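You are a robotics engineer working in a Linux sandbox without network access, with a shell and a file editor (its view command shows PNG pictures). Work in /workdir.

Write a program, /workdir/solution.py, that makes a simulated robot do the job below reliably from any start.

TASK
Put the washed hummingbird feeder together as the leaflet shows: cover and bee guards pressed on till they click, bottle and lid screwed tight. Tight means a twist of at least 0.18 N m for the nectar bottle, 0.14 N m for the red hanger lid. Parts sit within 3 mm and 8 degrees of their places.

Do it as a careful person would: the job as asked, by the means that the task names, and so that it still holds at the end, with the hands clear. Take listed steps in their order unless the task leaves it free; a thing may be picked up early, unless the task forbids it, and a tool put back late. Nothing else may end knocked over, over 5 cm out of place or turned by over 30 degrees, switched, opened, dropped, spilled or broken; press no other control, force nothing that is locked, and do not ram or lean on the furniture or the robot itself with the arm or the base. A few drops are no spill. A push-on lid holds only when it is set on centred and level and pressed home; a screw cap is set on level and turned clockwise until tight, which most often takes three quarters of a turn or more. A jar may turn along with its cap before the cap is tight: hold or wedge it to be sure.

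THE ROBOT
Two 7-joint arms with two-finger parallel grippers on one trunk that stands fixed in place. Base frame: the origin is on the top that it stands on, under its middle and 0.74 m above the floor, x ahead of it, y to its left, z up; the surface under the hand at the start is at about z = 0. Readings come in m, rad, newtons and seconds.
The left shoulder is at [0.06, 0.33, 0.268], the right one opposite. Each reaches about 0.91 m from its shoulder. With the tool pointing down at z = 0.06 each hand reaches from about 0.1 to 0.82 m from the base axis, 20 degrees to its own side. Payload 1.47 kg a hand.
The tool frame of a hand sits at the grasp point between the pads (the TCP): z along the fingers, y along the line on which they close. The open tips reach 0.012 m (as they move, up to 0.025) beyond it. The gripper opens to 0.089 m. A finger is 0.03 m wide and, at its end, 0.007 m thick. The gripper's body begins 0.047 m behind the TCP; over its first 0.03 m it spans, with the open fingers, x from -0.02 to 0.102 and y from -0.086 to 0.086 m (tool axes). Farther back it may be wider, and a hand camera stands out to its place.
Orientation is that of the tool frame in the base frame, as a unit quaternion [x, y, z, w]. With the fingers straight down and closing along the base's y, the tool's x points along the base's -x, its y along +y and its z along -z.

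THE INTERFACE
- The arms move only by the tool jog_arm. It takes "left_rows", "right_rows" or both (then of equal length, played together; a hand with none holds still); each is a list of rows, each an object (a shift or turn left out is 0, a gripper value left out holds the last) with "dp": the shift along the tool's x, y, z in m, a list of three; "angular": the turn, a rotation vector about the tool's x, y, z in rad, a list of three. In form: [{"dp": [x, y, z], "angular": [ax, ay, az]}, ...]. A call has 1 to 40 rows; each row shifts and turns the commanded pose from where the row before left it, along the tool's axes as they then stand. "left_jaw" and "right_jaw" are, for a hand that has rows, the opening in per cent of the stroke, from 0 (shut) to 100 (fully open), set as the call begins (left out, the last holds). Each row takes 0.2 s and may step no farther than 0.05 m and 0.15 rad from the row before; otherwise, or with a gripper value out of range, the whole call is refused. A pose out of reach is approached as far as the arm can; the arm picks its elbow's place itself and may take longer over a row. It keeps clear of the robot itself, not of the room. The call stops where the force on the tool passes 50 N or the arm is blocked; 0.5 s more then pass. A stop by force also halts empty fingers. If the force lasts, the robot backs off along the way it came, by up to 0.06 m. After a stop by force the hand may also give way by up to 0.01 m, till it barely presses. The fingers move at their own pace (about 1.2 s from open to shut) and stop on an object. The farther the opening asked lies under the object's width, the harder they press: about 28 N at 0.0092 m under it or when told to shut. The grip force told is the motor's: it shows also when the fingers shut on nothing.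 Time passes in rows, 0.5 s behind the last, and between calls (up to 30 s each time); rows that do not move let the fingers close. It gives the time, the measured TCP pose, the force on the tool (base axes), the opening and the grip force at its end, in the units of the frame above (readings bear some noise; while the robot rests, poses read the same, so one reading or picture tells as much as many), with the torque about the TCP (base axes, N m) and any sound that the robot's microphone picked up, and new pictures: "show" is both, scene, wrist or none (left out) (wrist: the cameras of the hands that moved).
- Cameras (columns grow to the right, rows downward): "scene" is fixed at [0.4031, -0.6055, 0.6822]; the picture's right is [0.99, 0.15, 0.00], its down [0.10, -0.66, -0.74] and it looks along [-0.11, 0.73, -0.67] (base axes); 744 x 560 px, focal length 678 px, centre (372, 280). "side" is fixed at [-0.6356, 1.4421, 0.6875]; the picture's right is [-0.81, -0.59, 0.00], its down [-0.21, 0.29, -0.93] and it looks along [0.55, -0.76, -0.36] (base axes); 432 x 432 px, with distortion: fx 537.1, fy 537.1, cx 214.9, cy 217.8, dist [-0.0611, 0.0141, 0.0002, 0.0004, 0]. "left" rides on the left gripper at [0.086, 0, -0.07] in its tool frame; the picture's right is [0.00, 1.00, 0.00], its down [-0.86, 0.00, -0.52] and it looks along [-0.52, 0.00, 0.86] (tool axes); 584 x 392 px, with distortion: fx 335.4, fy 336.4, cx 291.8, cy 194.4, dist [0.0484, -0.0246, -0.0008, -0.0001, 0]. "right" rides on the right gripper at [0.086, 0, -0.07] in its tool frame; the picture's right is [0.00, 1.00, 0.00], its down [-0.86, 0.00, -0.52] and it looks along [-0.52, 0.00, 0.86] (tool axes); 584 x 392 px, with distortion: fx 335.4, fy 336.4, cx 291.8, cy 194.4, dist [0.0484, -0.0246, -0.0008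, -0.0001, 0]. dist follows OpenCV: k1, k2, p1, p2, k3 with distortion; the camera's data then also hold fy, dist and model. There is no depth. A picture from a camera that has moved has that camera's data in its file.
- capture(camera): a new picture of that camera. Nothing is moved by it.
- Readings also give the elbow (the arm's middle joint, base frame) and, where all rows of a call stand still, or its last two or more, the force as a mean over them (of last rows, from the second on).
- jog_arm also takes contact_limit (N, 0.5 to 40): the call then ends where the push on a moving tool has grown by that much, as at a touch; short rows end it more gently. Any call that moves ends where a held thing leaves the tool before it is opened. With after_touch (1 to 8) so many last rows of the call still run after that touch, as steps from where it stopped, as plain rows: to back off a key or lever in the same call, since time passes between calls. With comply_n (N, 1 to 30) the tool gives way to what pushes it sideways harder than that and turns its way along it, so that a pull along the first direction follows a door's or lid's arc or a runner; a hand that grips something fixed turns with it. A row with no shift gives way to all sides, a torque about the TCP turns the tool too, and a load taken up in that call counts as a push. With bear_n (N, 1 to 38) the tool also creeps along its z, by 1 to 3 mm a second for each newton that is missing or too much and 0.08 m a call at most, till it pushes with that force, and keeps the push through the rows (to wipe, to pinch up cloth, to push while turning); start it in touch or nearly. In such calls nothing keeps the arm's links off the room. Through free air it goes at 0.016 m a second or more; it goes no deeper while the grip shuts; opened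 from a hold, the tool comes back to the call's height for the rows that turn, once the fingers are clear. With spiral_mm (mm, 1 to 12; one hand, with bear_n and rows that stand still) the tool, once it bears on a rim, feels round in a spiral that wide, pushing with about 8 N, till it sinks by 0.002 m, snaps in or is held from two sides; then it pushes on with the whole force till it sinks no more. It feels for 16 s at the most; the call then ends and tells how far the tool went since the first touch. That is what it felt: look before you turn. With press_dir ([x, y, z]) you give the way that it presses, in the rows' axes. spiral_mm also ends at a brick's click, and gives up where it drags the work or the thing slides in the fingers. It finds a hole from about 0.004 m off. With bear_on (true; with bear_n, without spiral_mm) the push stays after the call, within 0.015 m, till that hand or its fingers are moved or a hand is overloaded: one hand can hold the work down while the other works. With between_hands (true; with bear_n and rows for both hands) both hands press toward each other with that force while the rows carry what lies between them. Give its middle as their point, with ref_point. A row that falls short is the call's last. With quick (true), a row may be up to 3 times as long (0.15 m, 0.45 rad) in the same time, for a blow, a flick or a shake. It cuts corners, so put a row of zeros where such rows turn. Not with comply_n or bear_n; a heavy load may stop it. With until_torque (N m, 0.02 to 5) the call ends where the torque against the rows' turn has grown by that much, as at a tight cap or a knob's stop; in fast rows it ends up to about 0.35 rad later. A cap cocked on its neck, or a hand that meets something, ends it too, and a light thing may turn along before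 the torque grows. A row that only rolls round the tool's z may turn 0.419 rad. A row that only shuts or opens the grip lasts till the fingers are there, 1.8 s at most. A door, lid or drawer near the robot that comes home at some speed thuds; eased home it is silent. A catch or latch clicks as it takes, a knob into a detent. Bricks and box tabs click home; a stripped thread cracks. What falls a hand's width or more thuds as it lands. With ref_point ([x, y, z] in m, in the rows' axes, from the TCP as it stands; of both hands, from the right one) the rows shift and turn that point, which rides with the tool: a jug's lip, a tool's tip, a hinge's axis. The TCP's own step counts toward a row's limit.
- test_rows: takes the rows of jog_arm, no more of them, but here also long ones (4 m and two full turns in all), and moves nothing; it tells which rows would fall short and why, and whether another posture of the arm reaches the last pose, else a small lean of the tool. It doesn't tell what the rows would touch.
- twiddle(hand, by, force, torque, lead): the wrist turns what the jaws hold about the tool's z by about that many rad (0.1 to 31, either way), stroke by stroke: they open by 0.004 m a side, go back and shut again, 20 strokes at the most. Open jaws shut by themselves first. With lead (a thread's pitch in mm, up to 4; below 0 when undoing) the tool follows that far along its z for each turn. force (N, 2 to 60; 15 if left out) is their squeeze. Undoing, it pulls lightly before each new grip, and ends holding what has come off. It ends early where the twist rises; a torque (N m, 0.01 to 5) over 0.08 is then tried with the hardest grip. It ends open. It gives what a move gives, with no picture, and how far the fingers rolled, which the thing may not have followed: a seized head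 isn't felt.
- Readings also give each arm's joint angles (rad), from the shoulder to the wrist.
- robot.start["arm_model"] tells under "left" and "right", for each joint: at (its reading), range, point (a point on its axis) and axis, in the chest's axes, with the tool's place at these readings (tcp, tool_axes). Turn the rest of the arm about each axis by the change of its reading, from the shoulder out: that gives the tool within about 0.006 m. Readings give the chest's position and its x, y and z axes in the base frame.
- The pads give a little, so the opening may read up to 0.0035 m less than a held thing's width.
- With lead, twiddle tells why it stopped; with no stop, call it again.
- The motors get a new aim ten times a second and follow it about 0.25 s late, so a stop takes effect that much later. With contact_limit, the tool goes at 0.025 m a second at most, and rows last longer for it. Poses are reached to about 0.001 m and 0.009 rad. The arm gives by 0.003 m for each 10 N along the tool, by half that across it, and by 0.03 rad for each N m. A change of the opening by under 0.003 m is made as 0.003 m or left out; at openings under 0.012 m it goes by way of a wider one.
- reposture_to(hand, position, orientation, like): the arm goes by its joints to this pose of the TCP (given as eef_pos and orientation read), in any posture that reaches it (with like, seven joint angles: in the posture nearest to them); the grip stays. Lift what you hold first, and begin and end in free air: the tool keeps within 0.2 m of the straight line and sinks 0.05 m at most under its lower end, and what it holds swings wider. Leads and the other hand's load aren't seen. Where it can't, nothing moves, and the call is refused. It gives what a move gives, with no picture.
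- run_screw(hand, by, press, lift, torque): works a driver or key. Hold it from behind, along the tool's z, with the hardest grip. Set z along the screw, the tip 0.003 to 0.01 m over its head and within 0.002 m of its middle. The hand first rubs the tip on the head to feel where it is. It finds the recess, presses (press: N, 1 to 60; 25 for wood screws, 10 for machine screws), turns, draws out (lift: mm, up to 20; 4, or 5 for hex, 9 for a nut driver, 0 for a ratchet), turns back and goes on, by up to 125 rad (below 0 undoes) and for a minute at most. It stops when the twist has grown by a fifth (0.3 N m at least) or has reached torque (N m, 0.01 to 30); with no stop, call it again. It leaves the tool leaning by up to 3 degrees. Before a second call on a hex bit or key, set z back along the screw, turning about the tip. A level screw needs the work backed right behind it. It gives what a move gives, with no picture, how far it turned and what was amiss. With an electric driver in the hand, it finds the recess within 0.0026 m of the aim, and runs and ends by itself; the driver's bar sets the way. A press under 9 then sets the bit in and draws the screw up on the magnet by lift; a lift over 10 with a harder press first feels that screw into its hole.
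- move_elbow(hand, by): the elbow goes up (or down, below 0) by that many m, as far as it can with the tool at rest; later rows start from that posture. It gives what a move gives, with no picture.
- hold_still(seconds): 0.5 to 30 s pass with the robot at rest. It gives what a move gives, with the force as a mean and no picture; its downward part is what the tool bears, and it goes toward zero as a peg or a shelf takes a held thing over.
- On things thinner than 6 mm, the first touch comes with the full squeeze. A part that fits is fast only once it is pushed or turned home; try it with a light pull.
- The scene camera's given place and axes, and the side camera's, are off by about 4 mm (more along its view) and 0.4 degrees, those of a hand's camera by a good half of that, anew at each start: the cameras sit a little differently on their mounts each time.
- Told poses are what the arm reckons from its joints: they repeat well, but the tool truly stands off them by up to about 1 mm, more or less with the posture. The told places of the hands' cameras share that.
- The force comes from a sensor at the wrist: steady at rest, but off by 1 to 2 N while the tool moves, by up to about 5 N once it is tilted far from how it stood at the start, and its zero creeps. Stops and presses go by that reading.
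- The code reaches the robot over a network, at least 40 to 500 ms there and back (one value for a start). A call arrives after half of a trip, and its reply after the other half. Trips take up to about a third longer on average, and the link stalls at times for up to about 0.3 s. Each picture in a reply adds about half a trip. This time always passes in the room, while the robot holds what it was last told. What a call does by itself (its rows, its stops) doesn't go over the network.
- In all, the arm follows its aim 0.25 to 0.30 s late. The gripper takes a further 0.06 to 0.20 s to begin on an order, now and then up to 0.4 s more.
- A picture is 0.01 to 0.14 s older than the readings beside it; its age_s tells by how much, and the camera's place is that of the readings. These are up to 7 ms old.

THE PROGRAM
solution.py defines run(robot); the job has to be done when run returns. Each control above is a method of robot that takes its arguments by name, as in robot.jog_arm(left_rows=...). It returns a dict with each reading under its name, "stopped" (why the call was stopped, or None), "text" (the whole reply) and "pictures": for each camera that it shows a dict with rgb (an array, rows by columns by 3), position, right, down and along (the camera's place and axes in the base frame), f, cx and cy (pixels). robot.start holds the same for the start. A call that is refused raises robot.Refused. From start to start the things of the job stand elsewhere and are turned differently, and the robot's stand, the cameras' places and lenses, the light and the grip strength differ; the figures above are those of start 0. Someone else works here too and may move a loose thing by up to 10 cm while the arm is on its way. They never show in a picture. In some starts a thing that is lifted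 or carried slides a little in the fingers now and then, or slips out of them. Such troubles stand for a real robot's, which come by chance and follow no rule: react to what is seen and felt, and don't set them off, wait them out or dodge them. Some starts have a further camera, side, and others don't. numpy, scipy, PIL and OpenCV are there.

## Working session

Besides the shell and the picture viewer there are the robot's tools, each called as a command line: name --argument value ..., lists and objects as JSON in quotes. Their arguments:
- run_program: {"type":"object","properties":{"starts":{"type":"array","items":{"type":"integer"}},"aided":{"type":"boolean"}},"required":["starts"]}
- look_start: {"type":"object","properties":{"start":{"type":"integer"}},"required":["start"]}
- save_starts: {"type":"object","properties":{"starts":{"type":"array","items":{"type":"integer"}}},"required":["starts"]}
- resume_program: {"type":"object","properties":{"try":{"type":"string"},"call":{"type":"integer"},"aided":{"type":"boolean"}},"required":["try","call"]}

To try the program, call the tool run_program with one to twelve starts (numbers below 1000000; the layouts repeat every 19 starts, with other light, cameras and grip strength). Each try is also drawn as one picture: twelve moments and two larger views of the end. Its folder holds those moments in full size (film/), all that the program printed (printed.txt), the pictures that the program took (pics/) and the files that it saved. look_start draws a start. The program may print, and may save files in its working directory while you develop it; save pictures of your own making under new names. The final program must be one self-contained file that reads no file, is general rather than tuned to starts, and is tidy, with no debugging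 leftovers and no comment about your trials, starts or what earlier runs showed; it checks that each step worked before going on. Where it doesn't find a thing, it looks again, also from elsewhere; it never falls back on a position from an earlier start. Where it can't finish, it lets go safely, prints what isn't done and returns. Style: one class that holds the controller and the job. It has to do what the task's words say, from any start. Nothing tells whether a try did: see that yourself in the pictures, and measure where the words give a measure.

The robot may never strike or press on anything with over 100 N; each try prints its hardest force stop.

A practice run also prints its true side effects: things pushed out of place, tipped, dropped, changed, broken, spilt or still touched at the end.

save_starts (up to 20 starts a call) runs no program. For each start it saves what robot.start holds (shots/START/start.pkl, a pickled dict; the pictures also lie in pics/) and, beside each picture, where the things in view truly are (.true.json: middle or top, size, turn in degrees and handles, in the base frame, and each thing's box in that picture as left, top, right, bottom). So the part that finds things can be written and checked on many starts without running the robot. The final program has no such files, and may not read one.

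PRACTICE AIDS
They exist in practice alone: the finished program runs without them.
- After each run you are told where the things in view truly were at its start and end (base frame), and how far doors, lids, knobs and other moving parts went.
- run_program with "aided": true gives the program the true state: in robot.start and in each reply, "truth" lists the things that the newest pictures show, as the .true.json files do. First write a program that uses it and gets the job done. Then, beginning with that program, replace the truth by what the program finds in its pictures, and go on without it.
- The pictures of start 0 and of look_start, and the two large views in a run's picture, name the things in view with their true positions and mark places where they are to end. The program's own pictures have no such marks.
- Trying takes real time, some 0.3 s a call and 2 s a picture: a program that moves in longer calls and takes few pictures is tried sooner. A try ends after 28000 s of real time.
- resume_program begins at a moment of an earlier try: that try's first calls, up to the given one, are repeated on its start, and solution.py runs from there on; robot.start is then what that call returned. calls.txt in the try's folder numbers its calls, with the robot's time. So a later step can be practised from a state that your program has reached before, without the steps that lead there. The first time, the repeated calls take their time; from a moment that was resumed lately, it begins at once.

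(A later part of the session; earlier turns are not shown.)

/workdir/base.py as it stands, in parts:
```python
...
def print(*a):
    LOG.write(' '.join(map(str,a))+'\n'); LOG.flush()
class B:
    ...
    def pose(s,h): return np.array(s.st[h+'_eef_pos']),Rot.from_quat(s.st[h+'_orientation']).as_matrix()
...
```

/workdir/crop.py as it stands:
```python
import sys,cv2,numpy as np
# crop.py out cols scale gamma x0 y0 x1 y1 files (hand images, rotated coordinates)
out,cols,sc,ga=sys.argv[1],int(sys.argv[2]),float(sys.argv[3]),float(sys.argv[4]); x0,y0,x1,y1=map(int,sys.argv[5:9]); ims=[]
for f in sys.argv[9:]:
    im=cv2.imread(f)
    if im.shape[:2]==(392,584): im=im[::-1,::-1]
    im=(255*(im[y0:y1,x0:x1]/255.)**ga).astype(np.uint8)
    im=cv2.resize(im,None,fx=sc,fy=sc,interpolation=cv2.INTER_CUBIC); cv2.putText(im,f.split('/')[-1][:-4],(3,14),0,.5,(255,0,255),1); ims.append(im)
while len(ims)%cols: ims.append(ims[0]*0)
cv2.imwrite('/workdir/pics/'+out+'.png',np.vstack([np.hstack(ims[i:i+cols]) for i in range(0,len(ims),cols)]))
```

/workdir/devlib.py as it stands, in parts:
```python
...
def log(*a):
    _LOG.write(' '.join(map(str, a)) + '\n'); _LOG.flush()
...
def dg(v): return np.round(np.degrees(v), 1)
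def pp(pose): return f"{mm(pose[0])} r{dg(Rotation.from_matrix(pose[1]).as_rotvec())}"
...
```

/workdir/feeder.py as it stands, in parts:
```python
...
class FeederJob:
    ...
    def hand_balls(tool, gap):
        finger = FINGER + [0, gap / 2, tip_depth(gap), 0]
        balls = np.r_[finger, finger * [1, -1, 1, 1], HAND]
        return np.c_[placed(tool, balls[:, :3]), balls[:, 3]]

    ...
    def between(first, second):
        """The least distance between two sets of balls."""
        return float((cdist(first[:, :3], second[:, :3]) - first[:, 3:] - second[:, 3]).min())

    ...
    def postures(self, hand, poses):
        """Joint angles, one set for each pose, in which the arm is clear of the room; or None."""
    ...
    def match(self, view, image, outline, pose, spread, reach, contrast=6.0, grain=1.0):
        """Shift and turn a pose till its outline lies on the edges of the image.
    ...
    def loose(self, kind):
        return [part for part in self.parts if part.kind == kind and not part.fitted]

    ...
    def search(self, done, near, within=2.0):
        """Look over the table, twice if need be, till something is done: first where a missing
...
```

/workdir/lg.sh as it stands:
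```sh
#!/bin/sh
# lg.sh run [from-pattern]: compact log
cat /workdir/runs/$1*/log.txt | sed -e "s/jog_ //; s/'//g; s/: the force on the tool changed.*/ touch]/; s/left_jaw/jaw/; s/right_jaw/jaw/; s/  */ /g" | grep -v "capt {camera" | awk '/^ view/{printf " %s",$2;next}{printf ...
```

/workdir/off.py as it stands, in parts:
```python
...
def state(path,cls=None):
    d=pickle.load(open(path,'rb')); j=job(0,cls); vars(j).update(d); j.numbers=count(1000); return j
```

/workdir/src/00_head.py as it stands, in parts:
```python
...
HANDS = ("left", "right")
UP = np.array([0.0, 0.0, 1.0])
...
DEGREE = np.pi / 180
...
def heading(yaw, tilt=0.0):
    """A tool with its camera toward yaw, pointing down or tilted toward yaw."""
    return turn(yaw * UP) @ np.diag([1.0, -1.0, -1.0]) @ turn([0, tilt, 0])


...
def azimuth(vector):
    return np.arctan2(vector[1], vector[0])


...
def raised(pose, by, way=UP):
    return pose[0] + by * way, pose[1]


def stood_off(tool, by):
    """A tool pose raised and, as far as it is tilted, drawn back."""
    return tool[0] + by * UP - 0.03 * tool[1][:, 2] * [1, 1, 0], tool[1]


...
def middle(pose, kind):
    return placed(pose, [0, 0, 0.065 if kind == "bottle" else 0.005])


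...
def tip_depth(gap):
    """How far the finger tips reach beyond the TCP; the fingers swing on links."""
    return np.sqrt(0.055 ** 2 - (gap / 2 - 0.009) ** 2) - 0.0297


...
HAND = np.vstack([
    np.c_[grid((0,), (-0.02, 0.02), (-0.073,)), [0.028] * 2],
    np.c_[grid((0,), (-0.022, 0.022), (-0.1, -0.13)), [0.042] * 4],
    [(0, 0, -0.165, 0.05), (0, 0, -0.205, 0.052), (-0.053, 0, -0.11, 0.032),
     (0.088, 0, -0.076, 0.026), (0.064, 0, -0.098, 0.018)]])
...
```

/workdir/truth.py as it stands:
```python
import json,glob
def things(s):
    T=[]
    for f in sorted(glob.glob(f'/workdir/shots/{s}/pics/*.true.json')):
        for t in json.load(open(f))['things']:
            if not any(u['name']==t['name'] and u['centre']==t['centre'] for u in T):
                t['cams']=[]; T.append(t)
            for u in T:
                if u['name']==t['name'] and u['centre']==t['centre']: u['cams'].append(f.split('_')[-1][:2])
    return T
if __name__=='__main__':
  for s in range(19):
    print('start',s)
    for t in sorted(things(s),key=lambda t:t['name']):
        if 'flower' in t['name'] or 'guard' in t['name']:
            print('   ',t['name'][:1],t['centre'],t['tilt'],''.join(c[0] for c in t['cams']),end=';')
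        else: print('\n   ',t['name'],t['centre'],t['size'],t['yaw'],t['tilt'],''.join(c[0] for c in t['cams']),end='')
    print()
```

run_program --starts '[400,401,402,403,404,405,406,407,408,409,410,314]' --aided true

```text
start 400: the program ran to its end; ended at 926 s after 446 calls; force stops 0; side effects: none; picture: runs/039_start400/film.png
truly, at the start (base frame, m): nectar basin middle [0.381, 0.204, 0.015], turned 1.0 degrees; green perch ring middle [0.282, 0.503, 0.006], turned 170.0 degrees; white feeder flower middle [0.428, 0.444, 0.006], turned 82.0 degrees; white feeder flower middle [0.475, 0.329, 0.006], turned 101.0 degrees; white feeder flower middle [0.414, 0.046, 0.006], turned 71.0 degrees; white feeder flower middle [0.531, 0.203, 0.006], turned 155.0 degrees; black seal ring middle [0.231, -0.106, 0.003], turned -75.0 degrees; red basin cover middle [0.204, 0.094, 0.016], turned 56.0 degrees; yellow bee guard middle [0.538, 0.366, 0.007], turned 64.0 degrees; yellow bee guard middle [0.471, 0.283, 0.007], turned 166.0 degrees; yellow bee guard middle [0.528, 0.01, 0.007], turned 20.0 degrees; yellow bee guard middle [0.291, 0.245, 0.007], turned -169.0 degrees; nectar bottle middle [0.415, -0.18, 0.028], turned -68.0 degrees; red hanger lid middle [0.257, -0.219, 0.018], turned -115.0 degrees; leaflet middle [0.692, 0.253, 0.133], turned -95.0 degrees
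truly, at the end (base frame, m): nectar basin middle [0.436, 0.182, 0.015], turned -6.0 degrees; green perch ring middle [0.435, 0.182, 0.01], turned 166.0 degrees; white feeder flower middle [0.455, 0.146, 0.04], turned 155.0 degrees; white feeder flower middle [0.399, 0.162, 0.04], turned 29.0 degrees; white feeder flower middle [0.415, 0.217, 0.04], turned -25.0 degrees; white feeder flower middle [0.471, 0.202, 0.04], turned 137.0 degrees; black seal ring middle [0.435, 0.181, 0.037], turned -120.0 degrees; red basin cover middle [0.436, 0.182, 0.038], turned 75.0 degrees; yellow bee guard middle [0.456, 0.146, 0.053], turned 137.0 degrees; yellow bee guard middle [0.471, 0.202, 0.053], turned -136.0 degrees; yellow bee guard middle [0.4, 0.161, 0.053], turned -72.0 degrees; yellow bee guard middle [0.415, 0.217, 0.053], turned -94.0 degrees; nectar bottle middle [0.436, 0.182, 0.096], turned -96.0 degrees; red hanger lid middle [0.436, 0.182, 0.16], turned -121.0 degrees
The feeder is put together.

start 401: the program ran to its end; ended at 961 s after 432 calls; force stops 0; side effects: none; picture: runs/039_start401/film.png
truly, at the start (base frame, m): nectar basin middle [0.421, 0.306, 0.015], turned -14.0 degrees; green perch ring middle [0.195, 0.51, 0.006], turned 58.0 degrees; white feeder flower middle [0.371, 0.546, 0.006], turned 93.0 degrees; white feeder flower middle [0.426, 0.499, 0.006], turned 132.0 degrees; white feeder flower middle [0.449, 0.437, 0.006], turned -66.0 degrees; white feeder flower middle [0.209, 0.126, 0.006], turned -45.0 degrees; black seal ring middle [0.278, 0.026, 0.003], turned 8.0 degrees; red basin cover middle [0.394, 0.009, 0.016], turned 88.0 degrees; yellow bee guard middle [0.242, 0.204, 0.007], turned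 -93.0 degrees; yellow bee guard middle [0.422, 0.183, 0.007], turned -85.0 degrees; yellow bee guard middle [0.286, 0.151, 0.007], turned 90.0 degrees; yellow bee guard middle [0.506, 0.158, 0.007], turned -10.0 degrees; nectar bottle middle [0.294, -0.184, 0.028], turned 101.0 degrees; red hanger lid middle [0.184, -0.131, 0.018], turned -136.0 degrees; leaflet middle [0.698, 0.3, 0.133], turned -90.0 degrees
truly, at the end (base frame, m): nectar basin middle [0.46, 0.305, 0.015], turned -19.0 degrees; green perch ring middle [0.459, 0.307, 0.01], turned 53.0 degrees; white feeder flower middle [0.419, 0.301, 0.04], turned 7.0 degrees; white feeder flower middle [0.456, 0.346, 0.04], turned -156.0 degrees; white feeder flower middle [0.5, 0.309, 0.04], turned -28.0 degrees; white feeder flower middle [0.464, 0.264, 0.04], turned 25.0 degrees; black seal ring middle [0.46, 0.305, 0.037], turned 35.0 degrees; red basin cover middle [0.46, 0.305, 0.038], turned 51.0 degrees; yellow bee guard middle [0.464, 0.265, 0.053], turned -103.0 degrees; yellow bee guard middle [0.501, 0.31, 0.053], turned -3.0 degrees; yellow bee guard middle [0.419, 0.301, 0.053], turned 175.0 degrees; yellow bee guard middle [0.455, 0.346, 0.053], turned 73.0 degrees; nectar bottle middle [0.46, 0.305, 0.096], turned 51.0 degrees; red hanger lid middle [0.46, 0.305, 0.16], turned -141.0 degrees
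The feeder is put together.

start 402: the program ran to its end; ended at 859 s after 409 calls; force stops 0; side effects: none; picture: runs/039_start402/film.png
truly, at the start (base frame, m): nectar basin middle [0.431, 0.287, 0.015], turned 86.0 degrees; green perch ring middle [0.27, 0.513, 0.006], turned 36.0 degrees; white feeder flower middle [0.519, 0.517, 0.006], turned 127.0 degrees; white feeder flower middle [0.48, 0.172, 0.006], turned -147.0 degrees; white feeder flower middle [0.451, 0.582, 0.006], turned -87.0 degrees; white feeder flower middle [0.319, 0.258, 0.006], turned 36.0 degrees; black seal ring middle [0.181, -0.021, 0.003], turned 117.0 degrees; red basin cover middle [0.34, 0.058, 0.016], turned -169.0 degrees; yellow bee guard middle [0.573, 0.359, 0.007], turned -121.0 degrees; yellow bee guard middle [0.418, 0.428, 0.007], turned 22.0 degrees; yellow bee guard middle [0.229, 0.174, 0.007], turned 148.0 degrees; yellow bee guard middle [0.187, -0.165, 0.007], turned -117.0 degrees; nectar bottle middle [0.522, 0.018, 0.028], turned -108.0 degrees; red hanger lid middle [0.358, -0.137, 0.018], turned -118.0 degrees; leaflet middle [0.723, 0.318, 0.133], turned -88.0 degrees
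truly, at the end (base frame, m): nectar basin middle [0.471, 0.28, 0.015], turned 76.0 degrees; green perch ring middle [0.47, 0.28, 0.01], turned 26.0 degrees; white feeder flower middle [0.432, 0.294, 0.04], turned -165.0 degrees; white feeder flower middle [0.485, 0.319, 0.04], turned 178.0 degrees; white feeder flower middle [0.456, 0.242, 0.04], turned 178.0 degrees; white feeder flower middle [0.509, 0.265, 0.04], turned 15.0 degrees; black seal ring middle [0.47, 0.28, 0.037], turned 69.0 degrees; red basin cover middle [0.471, 0.28, 0.038], turned -156.0 degrees; yellow bee guard middle [0.485, 0.318, 0.053], turned -171.0 degrees; yellow bee guard middle [0.509, 0.266, 0.053], turned 107.0 degrees; yellow bee guard middle [0.432, 0.294, 0.053], turned 52.0 degrees; yellow bee guard middle [0.456, 0.242, 0.053], turned 145.0 degrees; nectar bottle middle [0.471, 0.28, 0.096], turned -137.0 degrees; red hanger lid middle [0.471, 0.28, 0.16], turned -124.0 degrees
Setback in placing flower 4 of 4: the flower has moved
Setback in placing flower 4 of 4: the flower is no longer where it was
The feeder is put together.

start 403: the program ran to its end; ended at 1051 s after 479 calls; force stops 0; side effects: none; picture: runs/039_start403/film.png
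truly, at the start (base frame, m): nectar basin middle [0.596, -0.001, 0.015], turned 108.0 degrees; green perch ring middle [0.314, -0.174, 0.006], turned -141.0 degrees; white feeder flower middle [0.545, 0.134, 0.006], turned 114.0 degrees; white feeder flower middle [0.405, 0.099, 0.006], turned 175.0 degrees; white feeder flower middle [0.161, 0.039, 0.006], turned -53.0 degrees; white feeder flower middle [0.45, 0.016, 0.006], turned -84.0 degrees; black seal ring middle [0.691, 0.12, 0.003], turned 23.0 degrees; red basin cover middle [0.82, -0.113, 0.016], turned 114.0 degrees; yellow bee guard middle [0.72, 0.061, 0.007], turned 23.0 degrees; yellow bee guard middle [0.701, 0.196, 0.007], turned 1.0 degrees; yellow bee guard middle [0.507, 0.229, 0.007], turned 10.0 degrees; yellow bee guard middle [0.488, 0.188, 0.007], turned 65.0 degrees; nectar bottle middle [0.787, -0.275, 0.028], turned 31.0 degrees; red hanger lid middle [0.861, 0.08, 0.018], turned -97.0 degrees; leaflet middle [0.508, 0.378, 0.133], turned -2.0 degrees
truly, at the end (base frame, m): nectar basin middle [0.622, -0.012, 0.015], turned 101.0 degrees; green perch ring middle [0.622, -0.011, 0.01], turned -150.0 degrees; white feeder flower middle [0.633, 0.027, 0.04], turned -178.0 degrees; white feeder flower middle [0.582, 0.0, 0.04], turned 92.0 degrees; white feeder flower middle [0.61, -0.051, 0.04], turned -142.0 degrees; white feeder flower middle [0.661, -0.023, 0.04], turned -124.0 degrees; black seal ring middle [0.621, -0.012, 0.037], turned 44.0 degrees; red basin cover middle [0.622, -0.012, 0.038], turned 119.0 degrees; yellow bee guard middle [0.661, -0.023, 0.053], turned 92.0 degrees; yellow bee guard middle [0.582, 0.0, 0.053], turned 78.0 degrees; yellow bee guard middle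 [0.61, -0.051, 0.053], turned 81.0 degrees; yellow bee guard middle [0.633, 0.028, 0.053], turned -26.0 degrees; nectar bottle middle [0.622, -0.012, 0.096], turned 94.0 degrees; red hanger lid middle [0.622, -0.012, 0.16], turned -97.0 degrees; leaflet middle [0.508, 0.378, 0.133], turned -2.0 degrees
The feeder is put together.

start 404: the program ran to its end; ended at 999 s after 427 calls; force stops 0; side effects: none; picture: runs/039_start404/film.png
truly, at the start (base frame, m): nectar basin middle [0.344, 0.062, 0.015], turned 15.0 degrees; green perch ring middle [0.291, 0.26, 0.006], turned -78.0 degrees; white feeder flower middle [0.435, 0.485, 0.006], turned 21.0 degrees; white feeder flower middle [0.476, -0.05, 0.006], turned 33.0 degrees; white feeder flower middle [0.565, 0.154, 0.006], turned 150.0 degrees; white feeder flower middle [0.562, -0.125, 0.006], turned 32.0 degrees; black seal ring middle [0.235, -0.192, 0.003], turned 6.0 degrees; red basin cover middle [0.376, -0.101, 0.016], turned -89.0 degrees; yellow bee guard middle [0.377, -0.235, 0.007], turned -51.0 degrees; yellow bee guard middle [0.492, 0.207, 0.007], turned 87.0 degrees; yellow bee guard middle [0.273, -0.332, 0.007], turned -17.0 degrees; yellow bee guard middle [0.465, -0.001, 0.007], turned -160.0 degrees; nectar bottle middle [0.064, -0.145, 0.028], turned 75.0 degrees; red hanger lid middle [0.443, -0.229, 0.018], turned -32.0 degrees; leaflet middle [0.712, 0.108, 0.133], turned -92.0 degrees
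truly, at the end (base frame, m): nectar basin middle [0.377, 0.045, 0.015], turned -1.0 degrees; green perch ring middle [0.376, 0.046, 0.01], turned -92.0 degrees; white feeder flower middle [0.347, 0.018, 0.04], turned 79.0 degrees; white feeder flower middle [0.404, 0.015, 0.04], turned 60.0 degrees; white feeder flower middle [0.408, 0.073, 0.04], turned 78.0 degrees; white feeder flower middle [0.35, 0.076, 0.04], turned 95.0 degrees; black seal ring middle [0.378, 0.046, 0.037], turned 41.0 degrees; red basin cover middle [0.377, 0.045, 0.038], turned -93.0 degrees; yellow bee guard middle [0.35, 0.076, 0.053], turned -82.0 degrees; yellow bee guard middle [0.408, 0.073, 0.053], turned 159.0 degrees; yellow bee guard middle [0.347, 0.018, 0.053], turned 7.0 degrees; yellow bee guard middle [0.405, 0.015, 0.053], turned -88.0 degrees; nectar bottle middle [0.377, 0.045, 0.096], turned -99.0 degrees; red hanger lid middle [0.377, 0.045, 0.16], turned -41.0 degrees
The feeder is put together.

start 405: the program ran to its end; ended at 1052 s after 461 calls; force stops 0; side effects: none; picture: runs/039_start405/film.png
truly, at the start (base frame, m): nectar basin middle [0.451, -0.034, 0.015], turned -156.0 degrees; green perch ring middle [0.187, -0.122, 0.006], turned -85.0 degrees; white feeder flower middle [0.207, 0.168, 0.006], turned 86.0 degrees; white feeder flower middle [0.321, 0.092, 0.006], turned 152.0 degrees; white feeder flower middle [0.231, 0.04, 0.006], turned -23.0 degrees; white feeder flower middle [0.434, 0.22, 0.006], turned -106.0 degrees; black seal ring middle [0.812, -0.108, 0.003], turned -50.0 degrees; red basin cover middle [0.705, 0.154, 0.016], turned 125.0 degrees; yellow bee guard middle [0.486, 0.161, 0.007],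 turned -124.0 degrees; yellow bee guard middle [0.436, 0.123, 0.007], turned 158.0 degrees; yellow bee guard middle [0.862, -0.001, 0.007], turned 171.0 degrees; yellow bee guard middle [0.732, 0.026, 0.007], turned 129.0 degrees; nectar bottle middle [0.621, -0.066, 0.028], turned -10.0 degrees; red hanger lid middle [0.611, -0.245, 0.018], turned 167.0 degrees; leaflet middle [0.505, 0.374, 0.133], turned 0.0 degrees
truly, at the end (base frame, m): nectar basin middle [0.482, -0.025, 0.015], turned -161.0 degrees; green perch ring middle [0.482, -0.024, 0.01], turned -89.0 degrees; white feeder flower middle [0.453, -0.053, 0.04], turned 116.0 degrees; white feeder flower middle [0.51, -0.055, 0.04], turned 170.0 degrees; white feeder flower middle [0.512, 0.003, 0.04], turned 44.0 degrees; white feeder flower middle [0.454, 0.004, 0.04], turned 170.0 degrees; black seal ring middle [0.481, -0.025, 0.037], turned -138.0 degrees; red basin cover middle [0.482, -0.025, 0.038], turned 89.0 degrees; yellow bee guard middle [0.512, 0.003, 0.053], turned 146.0 degrees; yellow bee guard middle [0.511, -0.055, 0.053], turned 112.0 degrees; yellow bee guard middle [0.453, -0.053, 0.053], turned -116.0 degrees; yellow bee guard middle [0.454, 0.005, 0.053], turned 158.0 degrees; nectar bottle middle [0.482, -0.025, 0.096], turned -44.0 degrees; red hanger lid middle [0.482, -0.025, 0.16], turned 163.0 degrees; leaflet middle [0.505, 0.374, 0.133], turned 0.0 degrees
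The feeder is put together.

start 406: the program ran to its end; ended at 1335 s after 739 calls; force stops 0; side effects: none; picture: runs/039_start406/film.png
truly, at the start (base frame, m): nectar basin middle [0.295, -0.093, 0.015], turned 129.0 degrees; green perch ring middle [0.22, 0.143, 0.006], turned -158.0 degrees; white feeder flower middle [0.509, 0.096, 0.006], turned -161.0 degrees; white feeder flower middle [0.434, 0.15, 0.006], turned 137.0 degrees; white feeder flower middle [0.55, -0.008, 0.006], turned -43.0 degrees; white feeder flower middle [0.225, -0.221, 0.006], turned 93.0 degrees; black seal ring middle [0.325, -0.543, 0.003], turned 83.0 degrees; red basin cover middle [0.469, -0.253, 0.016], turned -81.0 degrees; yellow bee guard middle [0.543, -0.359, 0.007], turned 38.0 degrees; yellow bee guard middle [0.316, -0.214, 0.007], turned -11.0 degrees; yellow bee guard middle [0.57, -0.133, 0.007], turned -172.0 degrees; yellow bee guard middle [0.495, -0.506, 0.007], turned 161.0 degrees; nectar bottle middle [0.444, -0.043, 0.028], turned -78.0 degrees; red hanger lid middle [0.314, -0.4, 0.018], turned 116.0 degrees; leaflet middle [0.721, -0.12, 0.133], turned -86.0 degrees
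truly, at the end (base frame, m): nectar basin middle [0.28, 0.1, 0.015], turned 65.0 degrees; green perch ring middle [0.28, 0.101, 0.01], turned 137.0 degrees; white feeder flower middle [0.239, 0.1, 0.04], turned -142.0 degrees; white feeder flower middle [0.28, 0.141, 0.04], turned 152.0 degrees; white feeder flower middle [0.321, 0.101, 0.04], turned -179.0 degrees; white feeder flower middle [0.28, 0.059, 0.04], turned 17.0 degrees; black seal ring middle [0.165, -0.34, 0.015], turned 3.0 degrees; red basin cover middle [0.28, 0.1, 0.038], turned -135.0 degrees; yellow bee guard middle [0.279, 0.141, 0.053], turned -95.0 degrees; yellow bee guard middle [0.28, 0.059, 0.053], turned -159.0 degrees; yellow bee guard middle [0.321, 0.1, 0.053], turned 51.0 degrees; yellow bee guard middle [0.239, 0.1, 0.053], turned 9.0 degrees; nectar bottle middle [0.444, -0.043, 0.028], turned -78.0 degrees; red hanger lid middle [0.314, -0.4, 0.018], turned 116.0 degrees
Setback in placing seal 1 of 1: the seal slipped out of the right hand
Setback in placing seal 1 of 1: the seal is out of reach
Setback in placing seal 1 of 1: the seal is out of reach
Setback in placing seal 1 of 1: the seal is out of reach
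Setback in placing seal 1 of 1: the seal is out of reach
Setback in placing seal 1 of 1: the seal is out of reach
Setback in placing seal 1 of 1: the seal is out of reach
Setback in placing seal 1 of 1: the seal is out of reach
Not done: placing seal 1 of 1, placing bottle 1 of 1, screwing the bottle tight, placing lid 1 of 1, screwing the lid tight

start 407: the program ran to its end; ended at 822 s after 420 calls; force stops 0; side effects: none; picture: runs/039_start407/film.png
truly, at the start (base frame, m): nectar basin middle [0.36, 0.25, 0.015], turned -90.0 degrees; green perch ring middle [0.199, 0.485, 0.006], turned -100.0 degrees; white feeder flower middle [0.416, 0.361, 0.006], turned 168.0 degrees; white feeder flower middle [0.449, 0.552, 0.006], turned 27.0 degrees; white feeder flower middle [0.252, 0.289, 0.006], turned -174.0 degrees; white feeder flower middle [0.402, 0.473, 0.006], turned -70.0 degrees; black seal ring middle [0.297, -0.094, 0.003], turned 36.0 degrees; red basin cover middle [0.316, 0.09, 0.016], turned -119.0 degrees; yellow bee guard middle [0.473, 0.303, 0.007], turned -84.0 degrees; yellow bee guard middle [0.522, 0.034, 0.007], turned 37.0 degrees; yellow bee guard middle [0.131, 0.091, 0.007], turned 93.0 degrees; yellow bee guard middle [0.496, 0.249, 0.007], turned 145.0 degrees; nectar bottle middle [0.404, -0.112, 0.028], turned 168.0 degrees; red hanger lid middle [0.144, -0.022, 0.018], turned -30.0 degrees; leaflet middle [0.692, 0.203, 0.133], turned -92.0 degrees
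truly, at the end (base frame, m): nectar basin middle [0.396, 0.24, 0.015], turned -103.0 degrees; green perch ring middle [0.396, 0.241, 0.01], turned -110.0 degrees; white feeder flower middle [0.433, 0.257, 0.04], turned 133.0 degrees; white feeder flower middle [0.413, 0.203, 0.04], turned -65.0 degrees; white feeder flower middle [0.379, 0.278, 0.04], turned -101.0 degrees; white feeder flower middle [0.359, 0.223, 0.04], turned -11.0 degrees; black seal ring middle [0.396, 0.24, 0.037], turned 55.0 degrees; red basin cover middle [0.396, 0.24, 0.038], turned -110.0 degrees; yellow bee guard middle [0.433, 0.258, 0.053], turned -14.0 degrees; yellow bee guard middle [0.359, 0.223, 0.053], turned 107.0 degrees; yellow bee guard middle [0.413, 0.203, 0.053], turned 12.0 degrees; yellow bee guard middle [0.379, 0.278, 0.053], turned -146.0 degrees; nectar bottle middle [0.396, 0.24, 0.096], turned 29.0 degrees; red hanger lid middle [0.396, 0.24, 0.16], turned -36.0 degrees
The feeder is put together.

start 408: the program ran to its end; ended at 1037 s after 450 calls; force stops 0; side effects: none; picture: runs/039_start408/film.png
truly, at the start (base frame, m): nectar basin middle [0.476, 0.024, 0.015], turned 8.0 degrees; green perch ring middle [0.26, -0.086, 0.006], turned -70.0 degrees; white feeder flower middle [0.333, 0.08, 0.006], turned -174.0 degrees; white feeder flower middle [0.18, 0.059, 0.006], turned -81.0 degrees; white feeder flower middle [0.269, 0.08, 0.006], turned -59.0 degrees; white feeder flower middle [0.263, 0.139, 0.006], turned 164.0 degrees; black seal ring middle [0.648, -0.084, 0.003], turned -9.0 degrees; red basin cover middle [0.508, -0.148, 0.016], turned -83.0 degrees; yellow bee guard middle [0.462, 0.161, 0.007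], turned -77.0 degrees; yellow bee guard middle [0.233, 0.192, 0.007], turned -30.0 degrees; yellow bee guard middle [0.709, 0.217, 0.007], turned -179.0 degrees; yellow bee guard middle [0.823, 0.105, 0.007], turned 164.0 degrees; nectar bottle middle [0.661, -0.217, 0.028], turned -133.0 degrees; red hanger lid middle [0.651, 0.057, 0.018], turned 49.0 degrees; leaflet middle [0.474, 0.35, 0.133], turned 0.0 degrees
truly, at the end (base frame, m): nectar basin middle [0.511, 0.027, 0.015], turned 4.0 degrees; green perch ring middle [0.511, 0.027, 0.01], turned -70.0 degrees; white feeder flower middle [0.548, 0.009, 0.04], turned 118.0 degrees; white feeder flower middle [0.492, -0.011, 0.04], turned -7.0 degrees; white feeder flower middle [0.528, 0.063, 0.04], turned -116.0 degrees; white feeder flower middle [0.474, 0.044, 0.04], turned 82.0 degrees; black seal ring middle [0.51, 0.027, 0.037], turned 3.0 degrees; red basin cover middle [0.511, 0.027, 0.038], turned -71.0 degrees; yellow bee guard middle [0.548, 0.009, 0.053], turned -101.0 degrees; yellow bee guard middle [0.474, 0.044, 0.053], turned -101.0 degrees; yellow bee guard middle [0.528, 0.064, 0.053], turned -99.0 degrees; yellow bee guard middle [0.493, -0.01, 0.053], turned -132.0 degrees; nectar bottle middle [0.511, 0.027, 0.096], turned -37.0 degrees; red hanger lid middle [0.511, 0.027, 0.16], turned 48.0 degrees; leaflet middle [0.474, 0.35, 0.133], turned 0.0 degrees
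Setback in placing cover 1 of 1: the cover has moved
Setback in placing cover 1 of 1: the cover is no longer where it was
The feeder is put together.

start 409: the program ran to its end; ended at 882 s after 442 calls; force stops 0; side effects: none; picture: runs/039_start409/film.png
truly, at the start (base frame, m): nectar basin middle [0.35, 0.26, 0.015], turned -92.0 degrees; green perch ring middle [0.272, 0.451, 0.006], turned -166.0 degrees; white feeder flower middle [0.427, 0.614, 0.006], turned -41.0 degrees; white feeder flower middle [0.552, 0.498, 0.006], turned 70.0 degrees; white feeder flower middle [0.514, 0.048, 0.006], turned 27.0 degrees; white feeder flower middle [0.491, 0.606, 0.006], turned 170.0 degrees; black seal ring middle [0.453, 0.226, 0.003], turned 8.0 degrees; red basin cover middle [0.195, 0.116, 0.016], turned 81.0 degrees; yellow bee guard middle [0.476, 0.323, 0.007], turned 104.0 degrees; yellow bee guard middle [0.556, 0.205, 0.007], turned -136.0 degrees; yellow bee guard middle [0.346, 0.078, 0.007], turned -76.0 degrees; yellow bee guard middle [0.299, -0.122, 0.007], turned 71.0 degrees; nectar bottle middle [0.494, -0.066, 0.028], turned 122.0 degrees; red hanger lid middle [0.382, 0.141, 0.018], turned 110.0 degrees; leaflet middle [0.718, 0.233, 0.133], turned -86.0 degrees
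truly, at the end (base frame, m): nectar basin middle [0.301, -0.012, 0.015], turned -97.0 degrees; green perch ring middle [0.302, -0.012, 0.01], turned -171.0 degrees; white feeder flower middle [0.276, -0.044, 0.04], turned -127.0 degrees; white feeder flower middle [0.269, 0.014, 0.04], turned 142.0 degrees; white feeder flower middle [0.327, 0.02, 0.04], turned 52.0 degrees; white feeder flower middle [0.334, -0.037, 0.04], turned -110.0 degrees; black seal ring middle [0.302, -0.011, 0.037], turned 48.0 degrees; red basin cover middle [0.301, -0.012, 0.038], turned 97.0 degrees; yellow bee guard middle [0.334, -0.037, 0.053], turned -175.0 degrees; yellow bee guard middle [0.276, -0.044, 0.053], turned 140.0 degrees; yellow bee guard middle [0.327, 0.02, 0.053], turned -85.0 degrees; yellow bee guard middle [0.269, 0.014, 0.053], turned 148.0 degrees; nectar bottle middle [0.301, -0.012, 0.096], turned 103.0 degrees; red hanger lid middle [0.301, -0.012, 0.16], turned 105.0 degrees
The feeder is put together.

start 410: the program ran to its end; ended at 1241 s after 502 calls; force stops 0; side effects: none; picture: runs/039_start410/film.png
truly, at the start (base frame, m): nectar basin middle [0.237, 0.156, 0.015], turned 47.0 degrees; green perch ring middle [0.334, 0.407, 0.006], turned -2.0 degrees; white feeder flower middle [0.508, 0.419, 0.006], turned -103.0 degrees; white feeder flower middle [0.415, 0.106, 0.006], turned -26.0 degrees; white feeder flower middle [0.459, 0.309, 0.006], turned -72.0 degrees; white feeder flower middle [0.521, 0.336, 0.006], turned 124.0 degrees; black seal ring middle [0.382, -0.167, 0.003], turned 34.0 degrees; red basin cover middle [0.272, -0.055, 0.016], turned -172.0 degrees; yellow bee guard middle [0.521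, 0.139, 0.007], turned -148.0 degrees; yellow bee guard middle [0.477, 0.155, 0.007], turned -24.0 degrees; yellow bee guard middle [0.484, -0.012, 0.007], turned -136.0 degrees; yellow bee guard middle [0.147, -0.052, 0.007], turned 163.0 degrees; nectar bottle middle [0.227, -0.204, 0.028], turned -126.0 degrees; red hanger lid middle [0.496, -0.107, 0.018], turned -142.0 degrees; leaflet middle [0.669, 0.204, 0.133], turned -93.0 degrees
truly, at the end (base frame, m): nectar basin middle [0.252, 0.193, 0.015], turned 44.0 degrees; green perch ring middle [0.252, 0.192, 0.01], turned -5.0 degrees; white feeder flower middle [0.22, 0.167, 0.04], turned -142.0 degrees; white feeder flower middle [0.277, 0.16, 0.04], turned 20.0 degrees; white feeder flower middle [0.285, 0.217, 0.04], turned 1.0 degrees; white feeder flower middle [0.227, 0.224, 0.04], turned 128.0 degrees; black seal ring middle [0.252, 0.192, 0.037], turned 85.0 degrees; red basin cover middle [0.252, 0.193, 0.038], turned 173.0 degrees; yellow bee guard middle [0.227, 0.225, 0.053], turned -81.0 degrees; yellow bee guard middle [0.285, 0.218, 0.053], turned 55.0 degrees; yellow bee guard middle [0.22, 0.167, 0.053], turned -53.0 degrees; yellow bee guard middle [0.278, 0.16, 0.053], turned -115.0 degrees; nectar bottle middle [0.252, 0.193, 0.096], turned -95.0 degrees; red hanger lid middle [0.252, 0.193, 0.16], turned -140.0 degrees
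Setback in placing seal 1 of 1: the seal slipped out of the right hand
The feeder is put together.

start 314: the program ran to its end; ended at 945 s after 448 calls; force stops 0; side effects: none; picture: runs/039_start314/film.png
truly, at the start (base frame, m): nectar basin middle [0.351, 0.26, 0.015], turned -92.0 degrees; green perch ring middle [0.272, 0.451, 0.006], turned -166.0 degrees; white feeder flower middle [0.427, 0.614, 0.006], turned -41.0 degrees; white feeder flower middle [0.552, 0.498, 0.006], turned 70.0 degrees; white feeder flower middle [0.514, 0.048, 0.006], turned 27.0 degrees; white feeder flower middle [0.491, 0.606, 0.006], turned 170.0 degrees; black seal ring middle [0.453, 0.225, 0.003], turned 8.0 degrees; red basin cover middle [0.195, 0.116, 0.016], turned 81.0 degrees; yellow bee guard middle [0.477, 0.323, 0.007], turned 104.0 degrees; yellow bee guard middle [0.556, 0.205, 0.007], turned -136.0 degrees; yellow bee guard middle [0.346, 0.078, 0.007], turned -76.0 degrees; yellow bee guard middle [0.299, -0.122, 0.007], turned 71.0 degrees; nectar bottle middle [0.494, -0.066, 0.028], turned 122.0 degrees; red hanger lid middle [0.382, 0.141, 0.018], turned 110.0 degrees; leaflet middle [0.718, 0.233, 0.133], turned -86.0 degrees
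truly, at the end (base frame, m): nectar basin middle [0.305, -0.008, 0.015], turned -94.0 degrees; green perch ring middle [0.304, -0.007, 0.01], turned -166.0 degrees; white feeder flower middle [0.283, -0.042, 0.04], turned -122.0 degrees; white feeder flower middle [0.27, 0.014, 0.04], turned 148.0 degrees; white feeder flower middle [0.327, 0.027, 0.04], turned 58.0 degrees; white feeder flower middle [0.339, -0.03, 0.04], turned -104.0 degrees; black seal ring middle [0.306, -0.008, 0.037], turned -33.0 degrees; red basin cover middle [0.305, -0.008, 0.038], turned 103.0 degrees; yellow bee guard middle [0.339, -0.03, 0.053], turned 14.0 degrees; yellow bee guard middle [0.283, -0.043, 0.053], turned 131.0 degrees; yellow bee guard middle [0.326, 0.027, 0.053], turned -92.0 degrees; yellow bee guard middle [0.27, 0.014, 0.053], turned -21.0 degrees; nectar bottle middle [0.305, -0.008, 0.096], turned 101.0 degrees; red hanger lid middle [0.305, -0.008, 0.16], turned 108.0 degrees
Setback in placing flower 4 of 4: the flower has slid in the fingers
The feeder is put together.
```

```bash
cd /workdir && cat off.py; ls runs/039_start406/state*; W=170 ./lg.sh 039_start406 | sed -e 's/ F\[[^]]*\] T\[[^]]*\]//' | grep -B6 -A12 -m1 "seal slipped" | cut -c1-150
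cat > t32.py <<'E'
exec(open('/workdir/off.py').read())
import glob
j=state(sorted(glob.glob('runs/039_start406/state*'))[2][:-4])
s=j.loose('seal')[0]; print(pp(s.pose),s.awkward, dg(azimuth(-s.pose[1][:,2])))
for hand in HANDS:
  for tilt in (0,12,22,33,45,55,65):
    row=''
    for yaw in range(0,360,15):
        R=heading(yaw*DEGREE,tilt*DEGREE); spot=middle(s.pose,'seal')*[1,1,0]+.008*UP
        tool=(spot-R@[-.015*(tilt>0),0,tip_depth(.005)],R)
        poses=[stood_off(tool,.06),raised(tool,.02,-R[:,2]),tool]
        room=min(min(j.room(b,[s]), j.between(b[-len(HAND):], j.stand) - 0.015) for b in [j.hand_balls(p,.045) for p in poses])
        row+=('.' if room<-.005 else 'X' if j.postures(hand,poses) else '-')
    print(hand,tilt,row)
E
python3 t32.py
```

```text
import pickle,sys
exec(open('/workdir/devlib.py').read())
from truth import things
class Fake:
    class Refused(Exception): pass
    def __init__(s,n): s.start=pickle.load(open(f'/workdir/shots/{n}/start.pkl','rb'))
def job(n,cls=None):
    j=(cls or Dev)(Fake(n)); j.truth=things(n); return j
STARTS=list(range(19))+[19,23,27,42,1003]

def state(path,cls=None):
    d=pickle.load(open(path,'rb')); j=job(0,cls); vars(j).update(d); j.numbers=count(1000); return j
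runs/039_start406/state267.pkl
runs/039_start406/state358.pkl
runs/039_start406/state359.pkl
runs/039_start406/state445.pkl
runs/039_start406/state446.pkl
runs/039_start406/state545.pkl
runs/039_start406/state546.pkl
runs/039_start406/state738.pkl
265 t486 r [ 325.5 -543.6 27.4] yaw60 z[-0. 0.3] gap15.7/27.2  v072
266 t487 r [ 325.5 -543. 47.5] yaw60 z[-0. 0.3] gap19.9/5.0 
267 t489 r [ 325.9 -543.1 87. ] yaw60 z[-0. 0.3] gap15.1/27.4  v073
 inhand seal steady -0.01
 hold seal [ 326.2 -542.5 59.6] r[ 0.2 -0. 0. ] true-own [-0.2 0.5 -1.6] yaw 78.0 tilt 1
 FORGET seal [ 325.8 -543. 0. ] r[0. 0. 0.]
## Setback in placing seal 1 of 1: the seal slipped out of the right hand
268 t492 {jaw: 13.5} r [ 399.7 -364.1 97.5] yaw43 z[ 0.1 -0.2] gap12.0/0.0  v074
 NEW true seal v074 None [ 173.2 -328.7 5. ] q0.75 s1.00 c45 blur26
270 t495 repo r [ 320. -327.1 315.2] yaw1 z[ 0.1 -0.2] gap12.0/0.0 q[ 0.01 -0.76 0. 2.42 -0. 1.48 -0. ] 
271 t498 {jaw: 100.0} r [ 320.2 -327.1 315. ] yaw1 z[-0.1 -0.2] gap88.8/0.1 
272 t499 r [ 320.2 -327.1 315. ] yaw1 z[-0.1 -0.2] gap88.8/0.0  v075 v076
274 t502 repo r [ 448.8 -348.8 355.4] yaw-3 z[28.6 -1.2] gap88.8/0.1 q[-0.05 -0.71 0. 2.48 0. 0.84 -0. ] 
275 t503 r [ 448.9 -348.8 356. ] yaw-3 z[28.8 -1.2] gap88.8/0.1  v077 v078
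277 t507 repo r [ 363. -631.6 355.8] yaw-45 z[ 20.3 -20. ] gap88.8/0.0 q[-0.79 -0.56 0. 2.39 0.01 0.79 -0.01] 
278 t509 r [ 363. -631.6 355.6] yaw-45 z[ 20.2 -20.1] gap88.8/0.1  v079 v080
280 t513 repo r [ 483.1 -349.4 356.3] yaw-3 z[28.6 -1.3] gap88.8/0.1 q[-0.05 -0.58 0. 2.4 0. 0.8 0. ] 
281 t514 repo r [382.1 -62.1 355.7] yaw40 z[22. 18.3] gap88.8/0.0 q[ 0.69 -0.6 0. 2.41 0. 0.8 -0. ] 
282 t516 r [382.5 -61.7 356. ] yaw40 z[22. 18.3] gap88.8/0.1  v081 v082Traceback (most recent call last):
  File "/workdir/t32.py", line 3, in <module>
    j=state(sorted(glob.glob('runs/039_start406/state*'))[2][:-4])
  File "<string>", line 12, in state
FileNotFoundError: [Errno 2] No such file or directory: 'runs/039_start406/state359'
```

```bash
cd /workdir && sed -i 's/\[2\]\[:-4\]/[2]/' t32.py && python3 t32.py
```

```text
[ 165.5 -341.5   15.5] r[-66.8 -70.8 -66.8] 2 -86.7
left 0 ........................
left 12 ........................
left 22 ........................
left 33 .......-........XX......
left 45 ......-------XXXXX......
left 55 ......-------XXXXX......
left 65 ......----..-XXXXX-.....
right 0 ........................
right 12 ........................
right 22 ........................
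right 33 .......-........--......
right 45 ......-XX------XXX......
right 55 ......------------......
right 65 ......-XXX..XXXXXX-.....
```

```bash
cd /workdir && cat > t33.py <<'E'
import glob,re,collections,numpy as np
N=collections.Counter()
for f in sorted(glob.glob('runs/0[23]*/log.txt')):
    if f[5:8] in('023','027','028','029','030','031','038'): continue
    L=open(f).read().split('\n')
    if not any(l.startswith('leaflet') for l in L): continue
    N['runs']+=1
    for i,l in enumerate(L):
        m=re.search(r'the (\w+) slipped out',l)
        if not m: continue
        k=m[1]; N[k]+=1
        at=next((re.search(r' [lr] \[([^\]]*)\]',x) for x in L[i:i+4] if re.search(r' [lr] \[([^\]]*)\]',x)),None)
        nxt=next((x for x in L[i:] if re.match(rf'\s+(measure {k}|NEW true {k})',x)),'')
        t=next((x.split()[-1] for x in L[i:] if re.match(rf'\s+measure {k}',x)),'?')
        p=re.search(r'\[([^\]]*)\]',nxt)
        if at and p:
            a=np.array(at[1].split(),float); b=np.array(p[1].split(),float)
            print(f[5:-8],k,'z',a[2],'went',round(np.hypot(*(a-b)[:2])),'tilt',t)
print(N)
E
python3 t33.py | sort -k2,2 -s | awk '{printf "%s | ", $0} END{print ""}'
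```

```text
Counter({'runs': 84, 'seal': 11, 'guard': 9, 'flower': 5, 'lid': 3, 'basin': 2, 'perch': 1}) | 022_start16 basin z 96.7 went 51 tilt 0 | 026_start210 basin z 129.8 went 52 tilt 0 | 021_start10 flower z 118.7 went 595 tilt 0 | 021_start15 flower z 82.0 went 60 tilt 0 | 021_start5 flower z 119.4 went 293 tilt 0 | 021_start9 flower z 113.3 went 220 tilt 0 | 022_start10 flower z 93.2 went 129 tilt 0 | 021_start10 guard z 116.1 went 427 tilt 0 | 022_start10 guard z 86.8 went 46 tilt 180 | 022_start10 guard z 71.4 went 78 tilt 180 | 026_start206 guard z 112.9 went 275 tilt 0 | 026_start206 guard z 107.2 went 73 tilt 89 | 026_start208 guard z 129.0 went 371 tilt 0 | 026_start208 guard z 86.3 went 206 tilt 180 | 033_start301 guard z 116.3 went 30 tilt 90 | 036_start316 guard z 110.4 went 47 tilt 140 | 025_start16 lid z 294.4 went 27 tilt 0 | 033_start306 lid z 120.7 went 42 tilt 0 | 022_start16 perch z 114.6 went 57 tilt 0 | 022_start13 seal z 60.2 went 23 tilt 0 | 026_start201 seal z 449.0 went 1083 tilt 0 | 026_start202 seal z 59.6 went 14 tilt 0 | 026_start203 seal z 90.6 went 27 tilt 180 | 026_start203 seal z 72.3 went 3 tilt 180 | 033_start310 seal z 90.0 went 59 tilt 180 | 036_start316 seal z 95.2 went 16 tilt 0 | 036_start322 seal z 105.6 went 244 tilt 90 | 039_start406 seal z 97.5 went 229 tilt 90 | 039_start410 seal z 449.7 went 1053 tilt 0 | 
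```

```bash
cd /workdir && python3 crop.py m1 4 2 0.5 200 30 390 190 runs/039_start406/v071.png runs/039_start406/v072.png runs/039_start406/v073.png runs/036_start322/v092.png; grep -h -A1 "inhand seal" runs/03[369]_*/log.txt | grep -v "^--" | paste - - | sed -E 's/.*steady ([-0-9.]+).*true-own \[ *([^]]*)\].*/\1 \2/' | awk '{printf "%s/%s ",$1,$4}'; echo; W=170 ./lg.sh 039_start410 | sed -e 's/ F\[[^]]*\] T\[[^]]*\]//' | grep -B9 -A2 -m1 "seal slipped" | cut -c1-150
```

```text
0.19/-0.3 0.08/-0.8 0.15/-0. 0.18/-0.6 0.28/0.5 0.32/-0.3 0.12/-0. 0.10/-0.1 0.13/-0.3 0.08/-0.1 0.14/-0.1 0.08/-0. 0.31/0. 0.21/-0.1 0.15/-0.4 0.11/-0.2 0.18/-0.3 0.17/0.1 0.16/0.1 0.17/-0.1 0.12/0.4 0.18/-0.3 0.16/0.4 0.14/-0.3 0.17/-0.1 0.19/-0.2 0.11/0.1 0.20/-0.2 0.18/-0.5 0.10/-0.5 0.14/-0.5 0.16/-0.2 0.24/-0. 0.15/0.5 0.09/-0.9 0.12/-0.2 0.36/-0.4 0.25/0.1 0.42/-0.3 0.29/0.4 0.23/0.1 0.45/0.3 0.34/0.1 0.31/-0.3 0.29/0. 0.19/-0.3 0.23/-0.5 0.18/-0.4 0.17/-0.3 0.16/0.2 0.24/0.1 0.25/-0.5 0.08/0.2 0.15/-0. 0.02/-0.2 0.08/-0. 0.14/0.3 0.11/-0. 0.27/0. 0.26/-0.1 0.28/-0.1 0.10/-0.3 0.19/-0.2 0.13/0.3 0.18/0.1 0.15/-0. 0.27/-0.4 0.27/0.3 -0.01/-1.6 0.19/0.3 0.19/0.1 0.30/0. 0.13/0. 0.21/-0. 0.19/0.3 0.27/0.2 0.19/-0.1 0.28/-0.2 
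345 t806 r [ 381.2 -167.1 41.2] yaw-135 z[0.1 0. ] gap45.2/0.1 
346 t809 {contact_limit: 6} r [ 381.4 -167.2 26.7] yaw-135 z[0.1 0. ] gap45.2/0.1 
347 t811 {jaw: 0.0} r [ 381.8 -167.3 27.7] yaw-135 z[0.2 0.2] gap15.2/27.5 
348 t812 r [ 381.8 -167.3 27.7] yaw-135 z[0.2 0.2] gap15.2/27.9  v090
349 t814 r [ 381.6 -167.1 46.5] yaw-135 z[0.1 0. ] gap15.2/27.6 
350 t816 r [ 381.3 -167.1 86.5] yaw-135 z[0.1 0. ] gap15.2/27.3  v091
 inhand seal steady 0.27
 hold seal [ 381.2 -167.2 58.8] r[-0.1 0. -0. ] true-own [0.8 0.2 0.2] yaw 31.0 tilt 0
 FORGET seal [ 381.7 -167.3 0. ] r[0. 0. 0.]
## Setback in placing seal 1 of 1: the seal slipped out of the right hand
351 t821 {jaw: 64.79} l [-215.4 806.1 449.7] yaw-203 z[-0.1 0. ] gap57.6/0.0 
352 t823 {jaw: 13.5} r [358.9 11.3 106.8] yaw-113 z[-0.3 -0. ] gap12.0/0.0  v092
```

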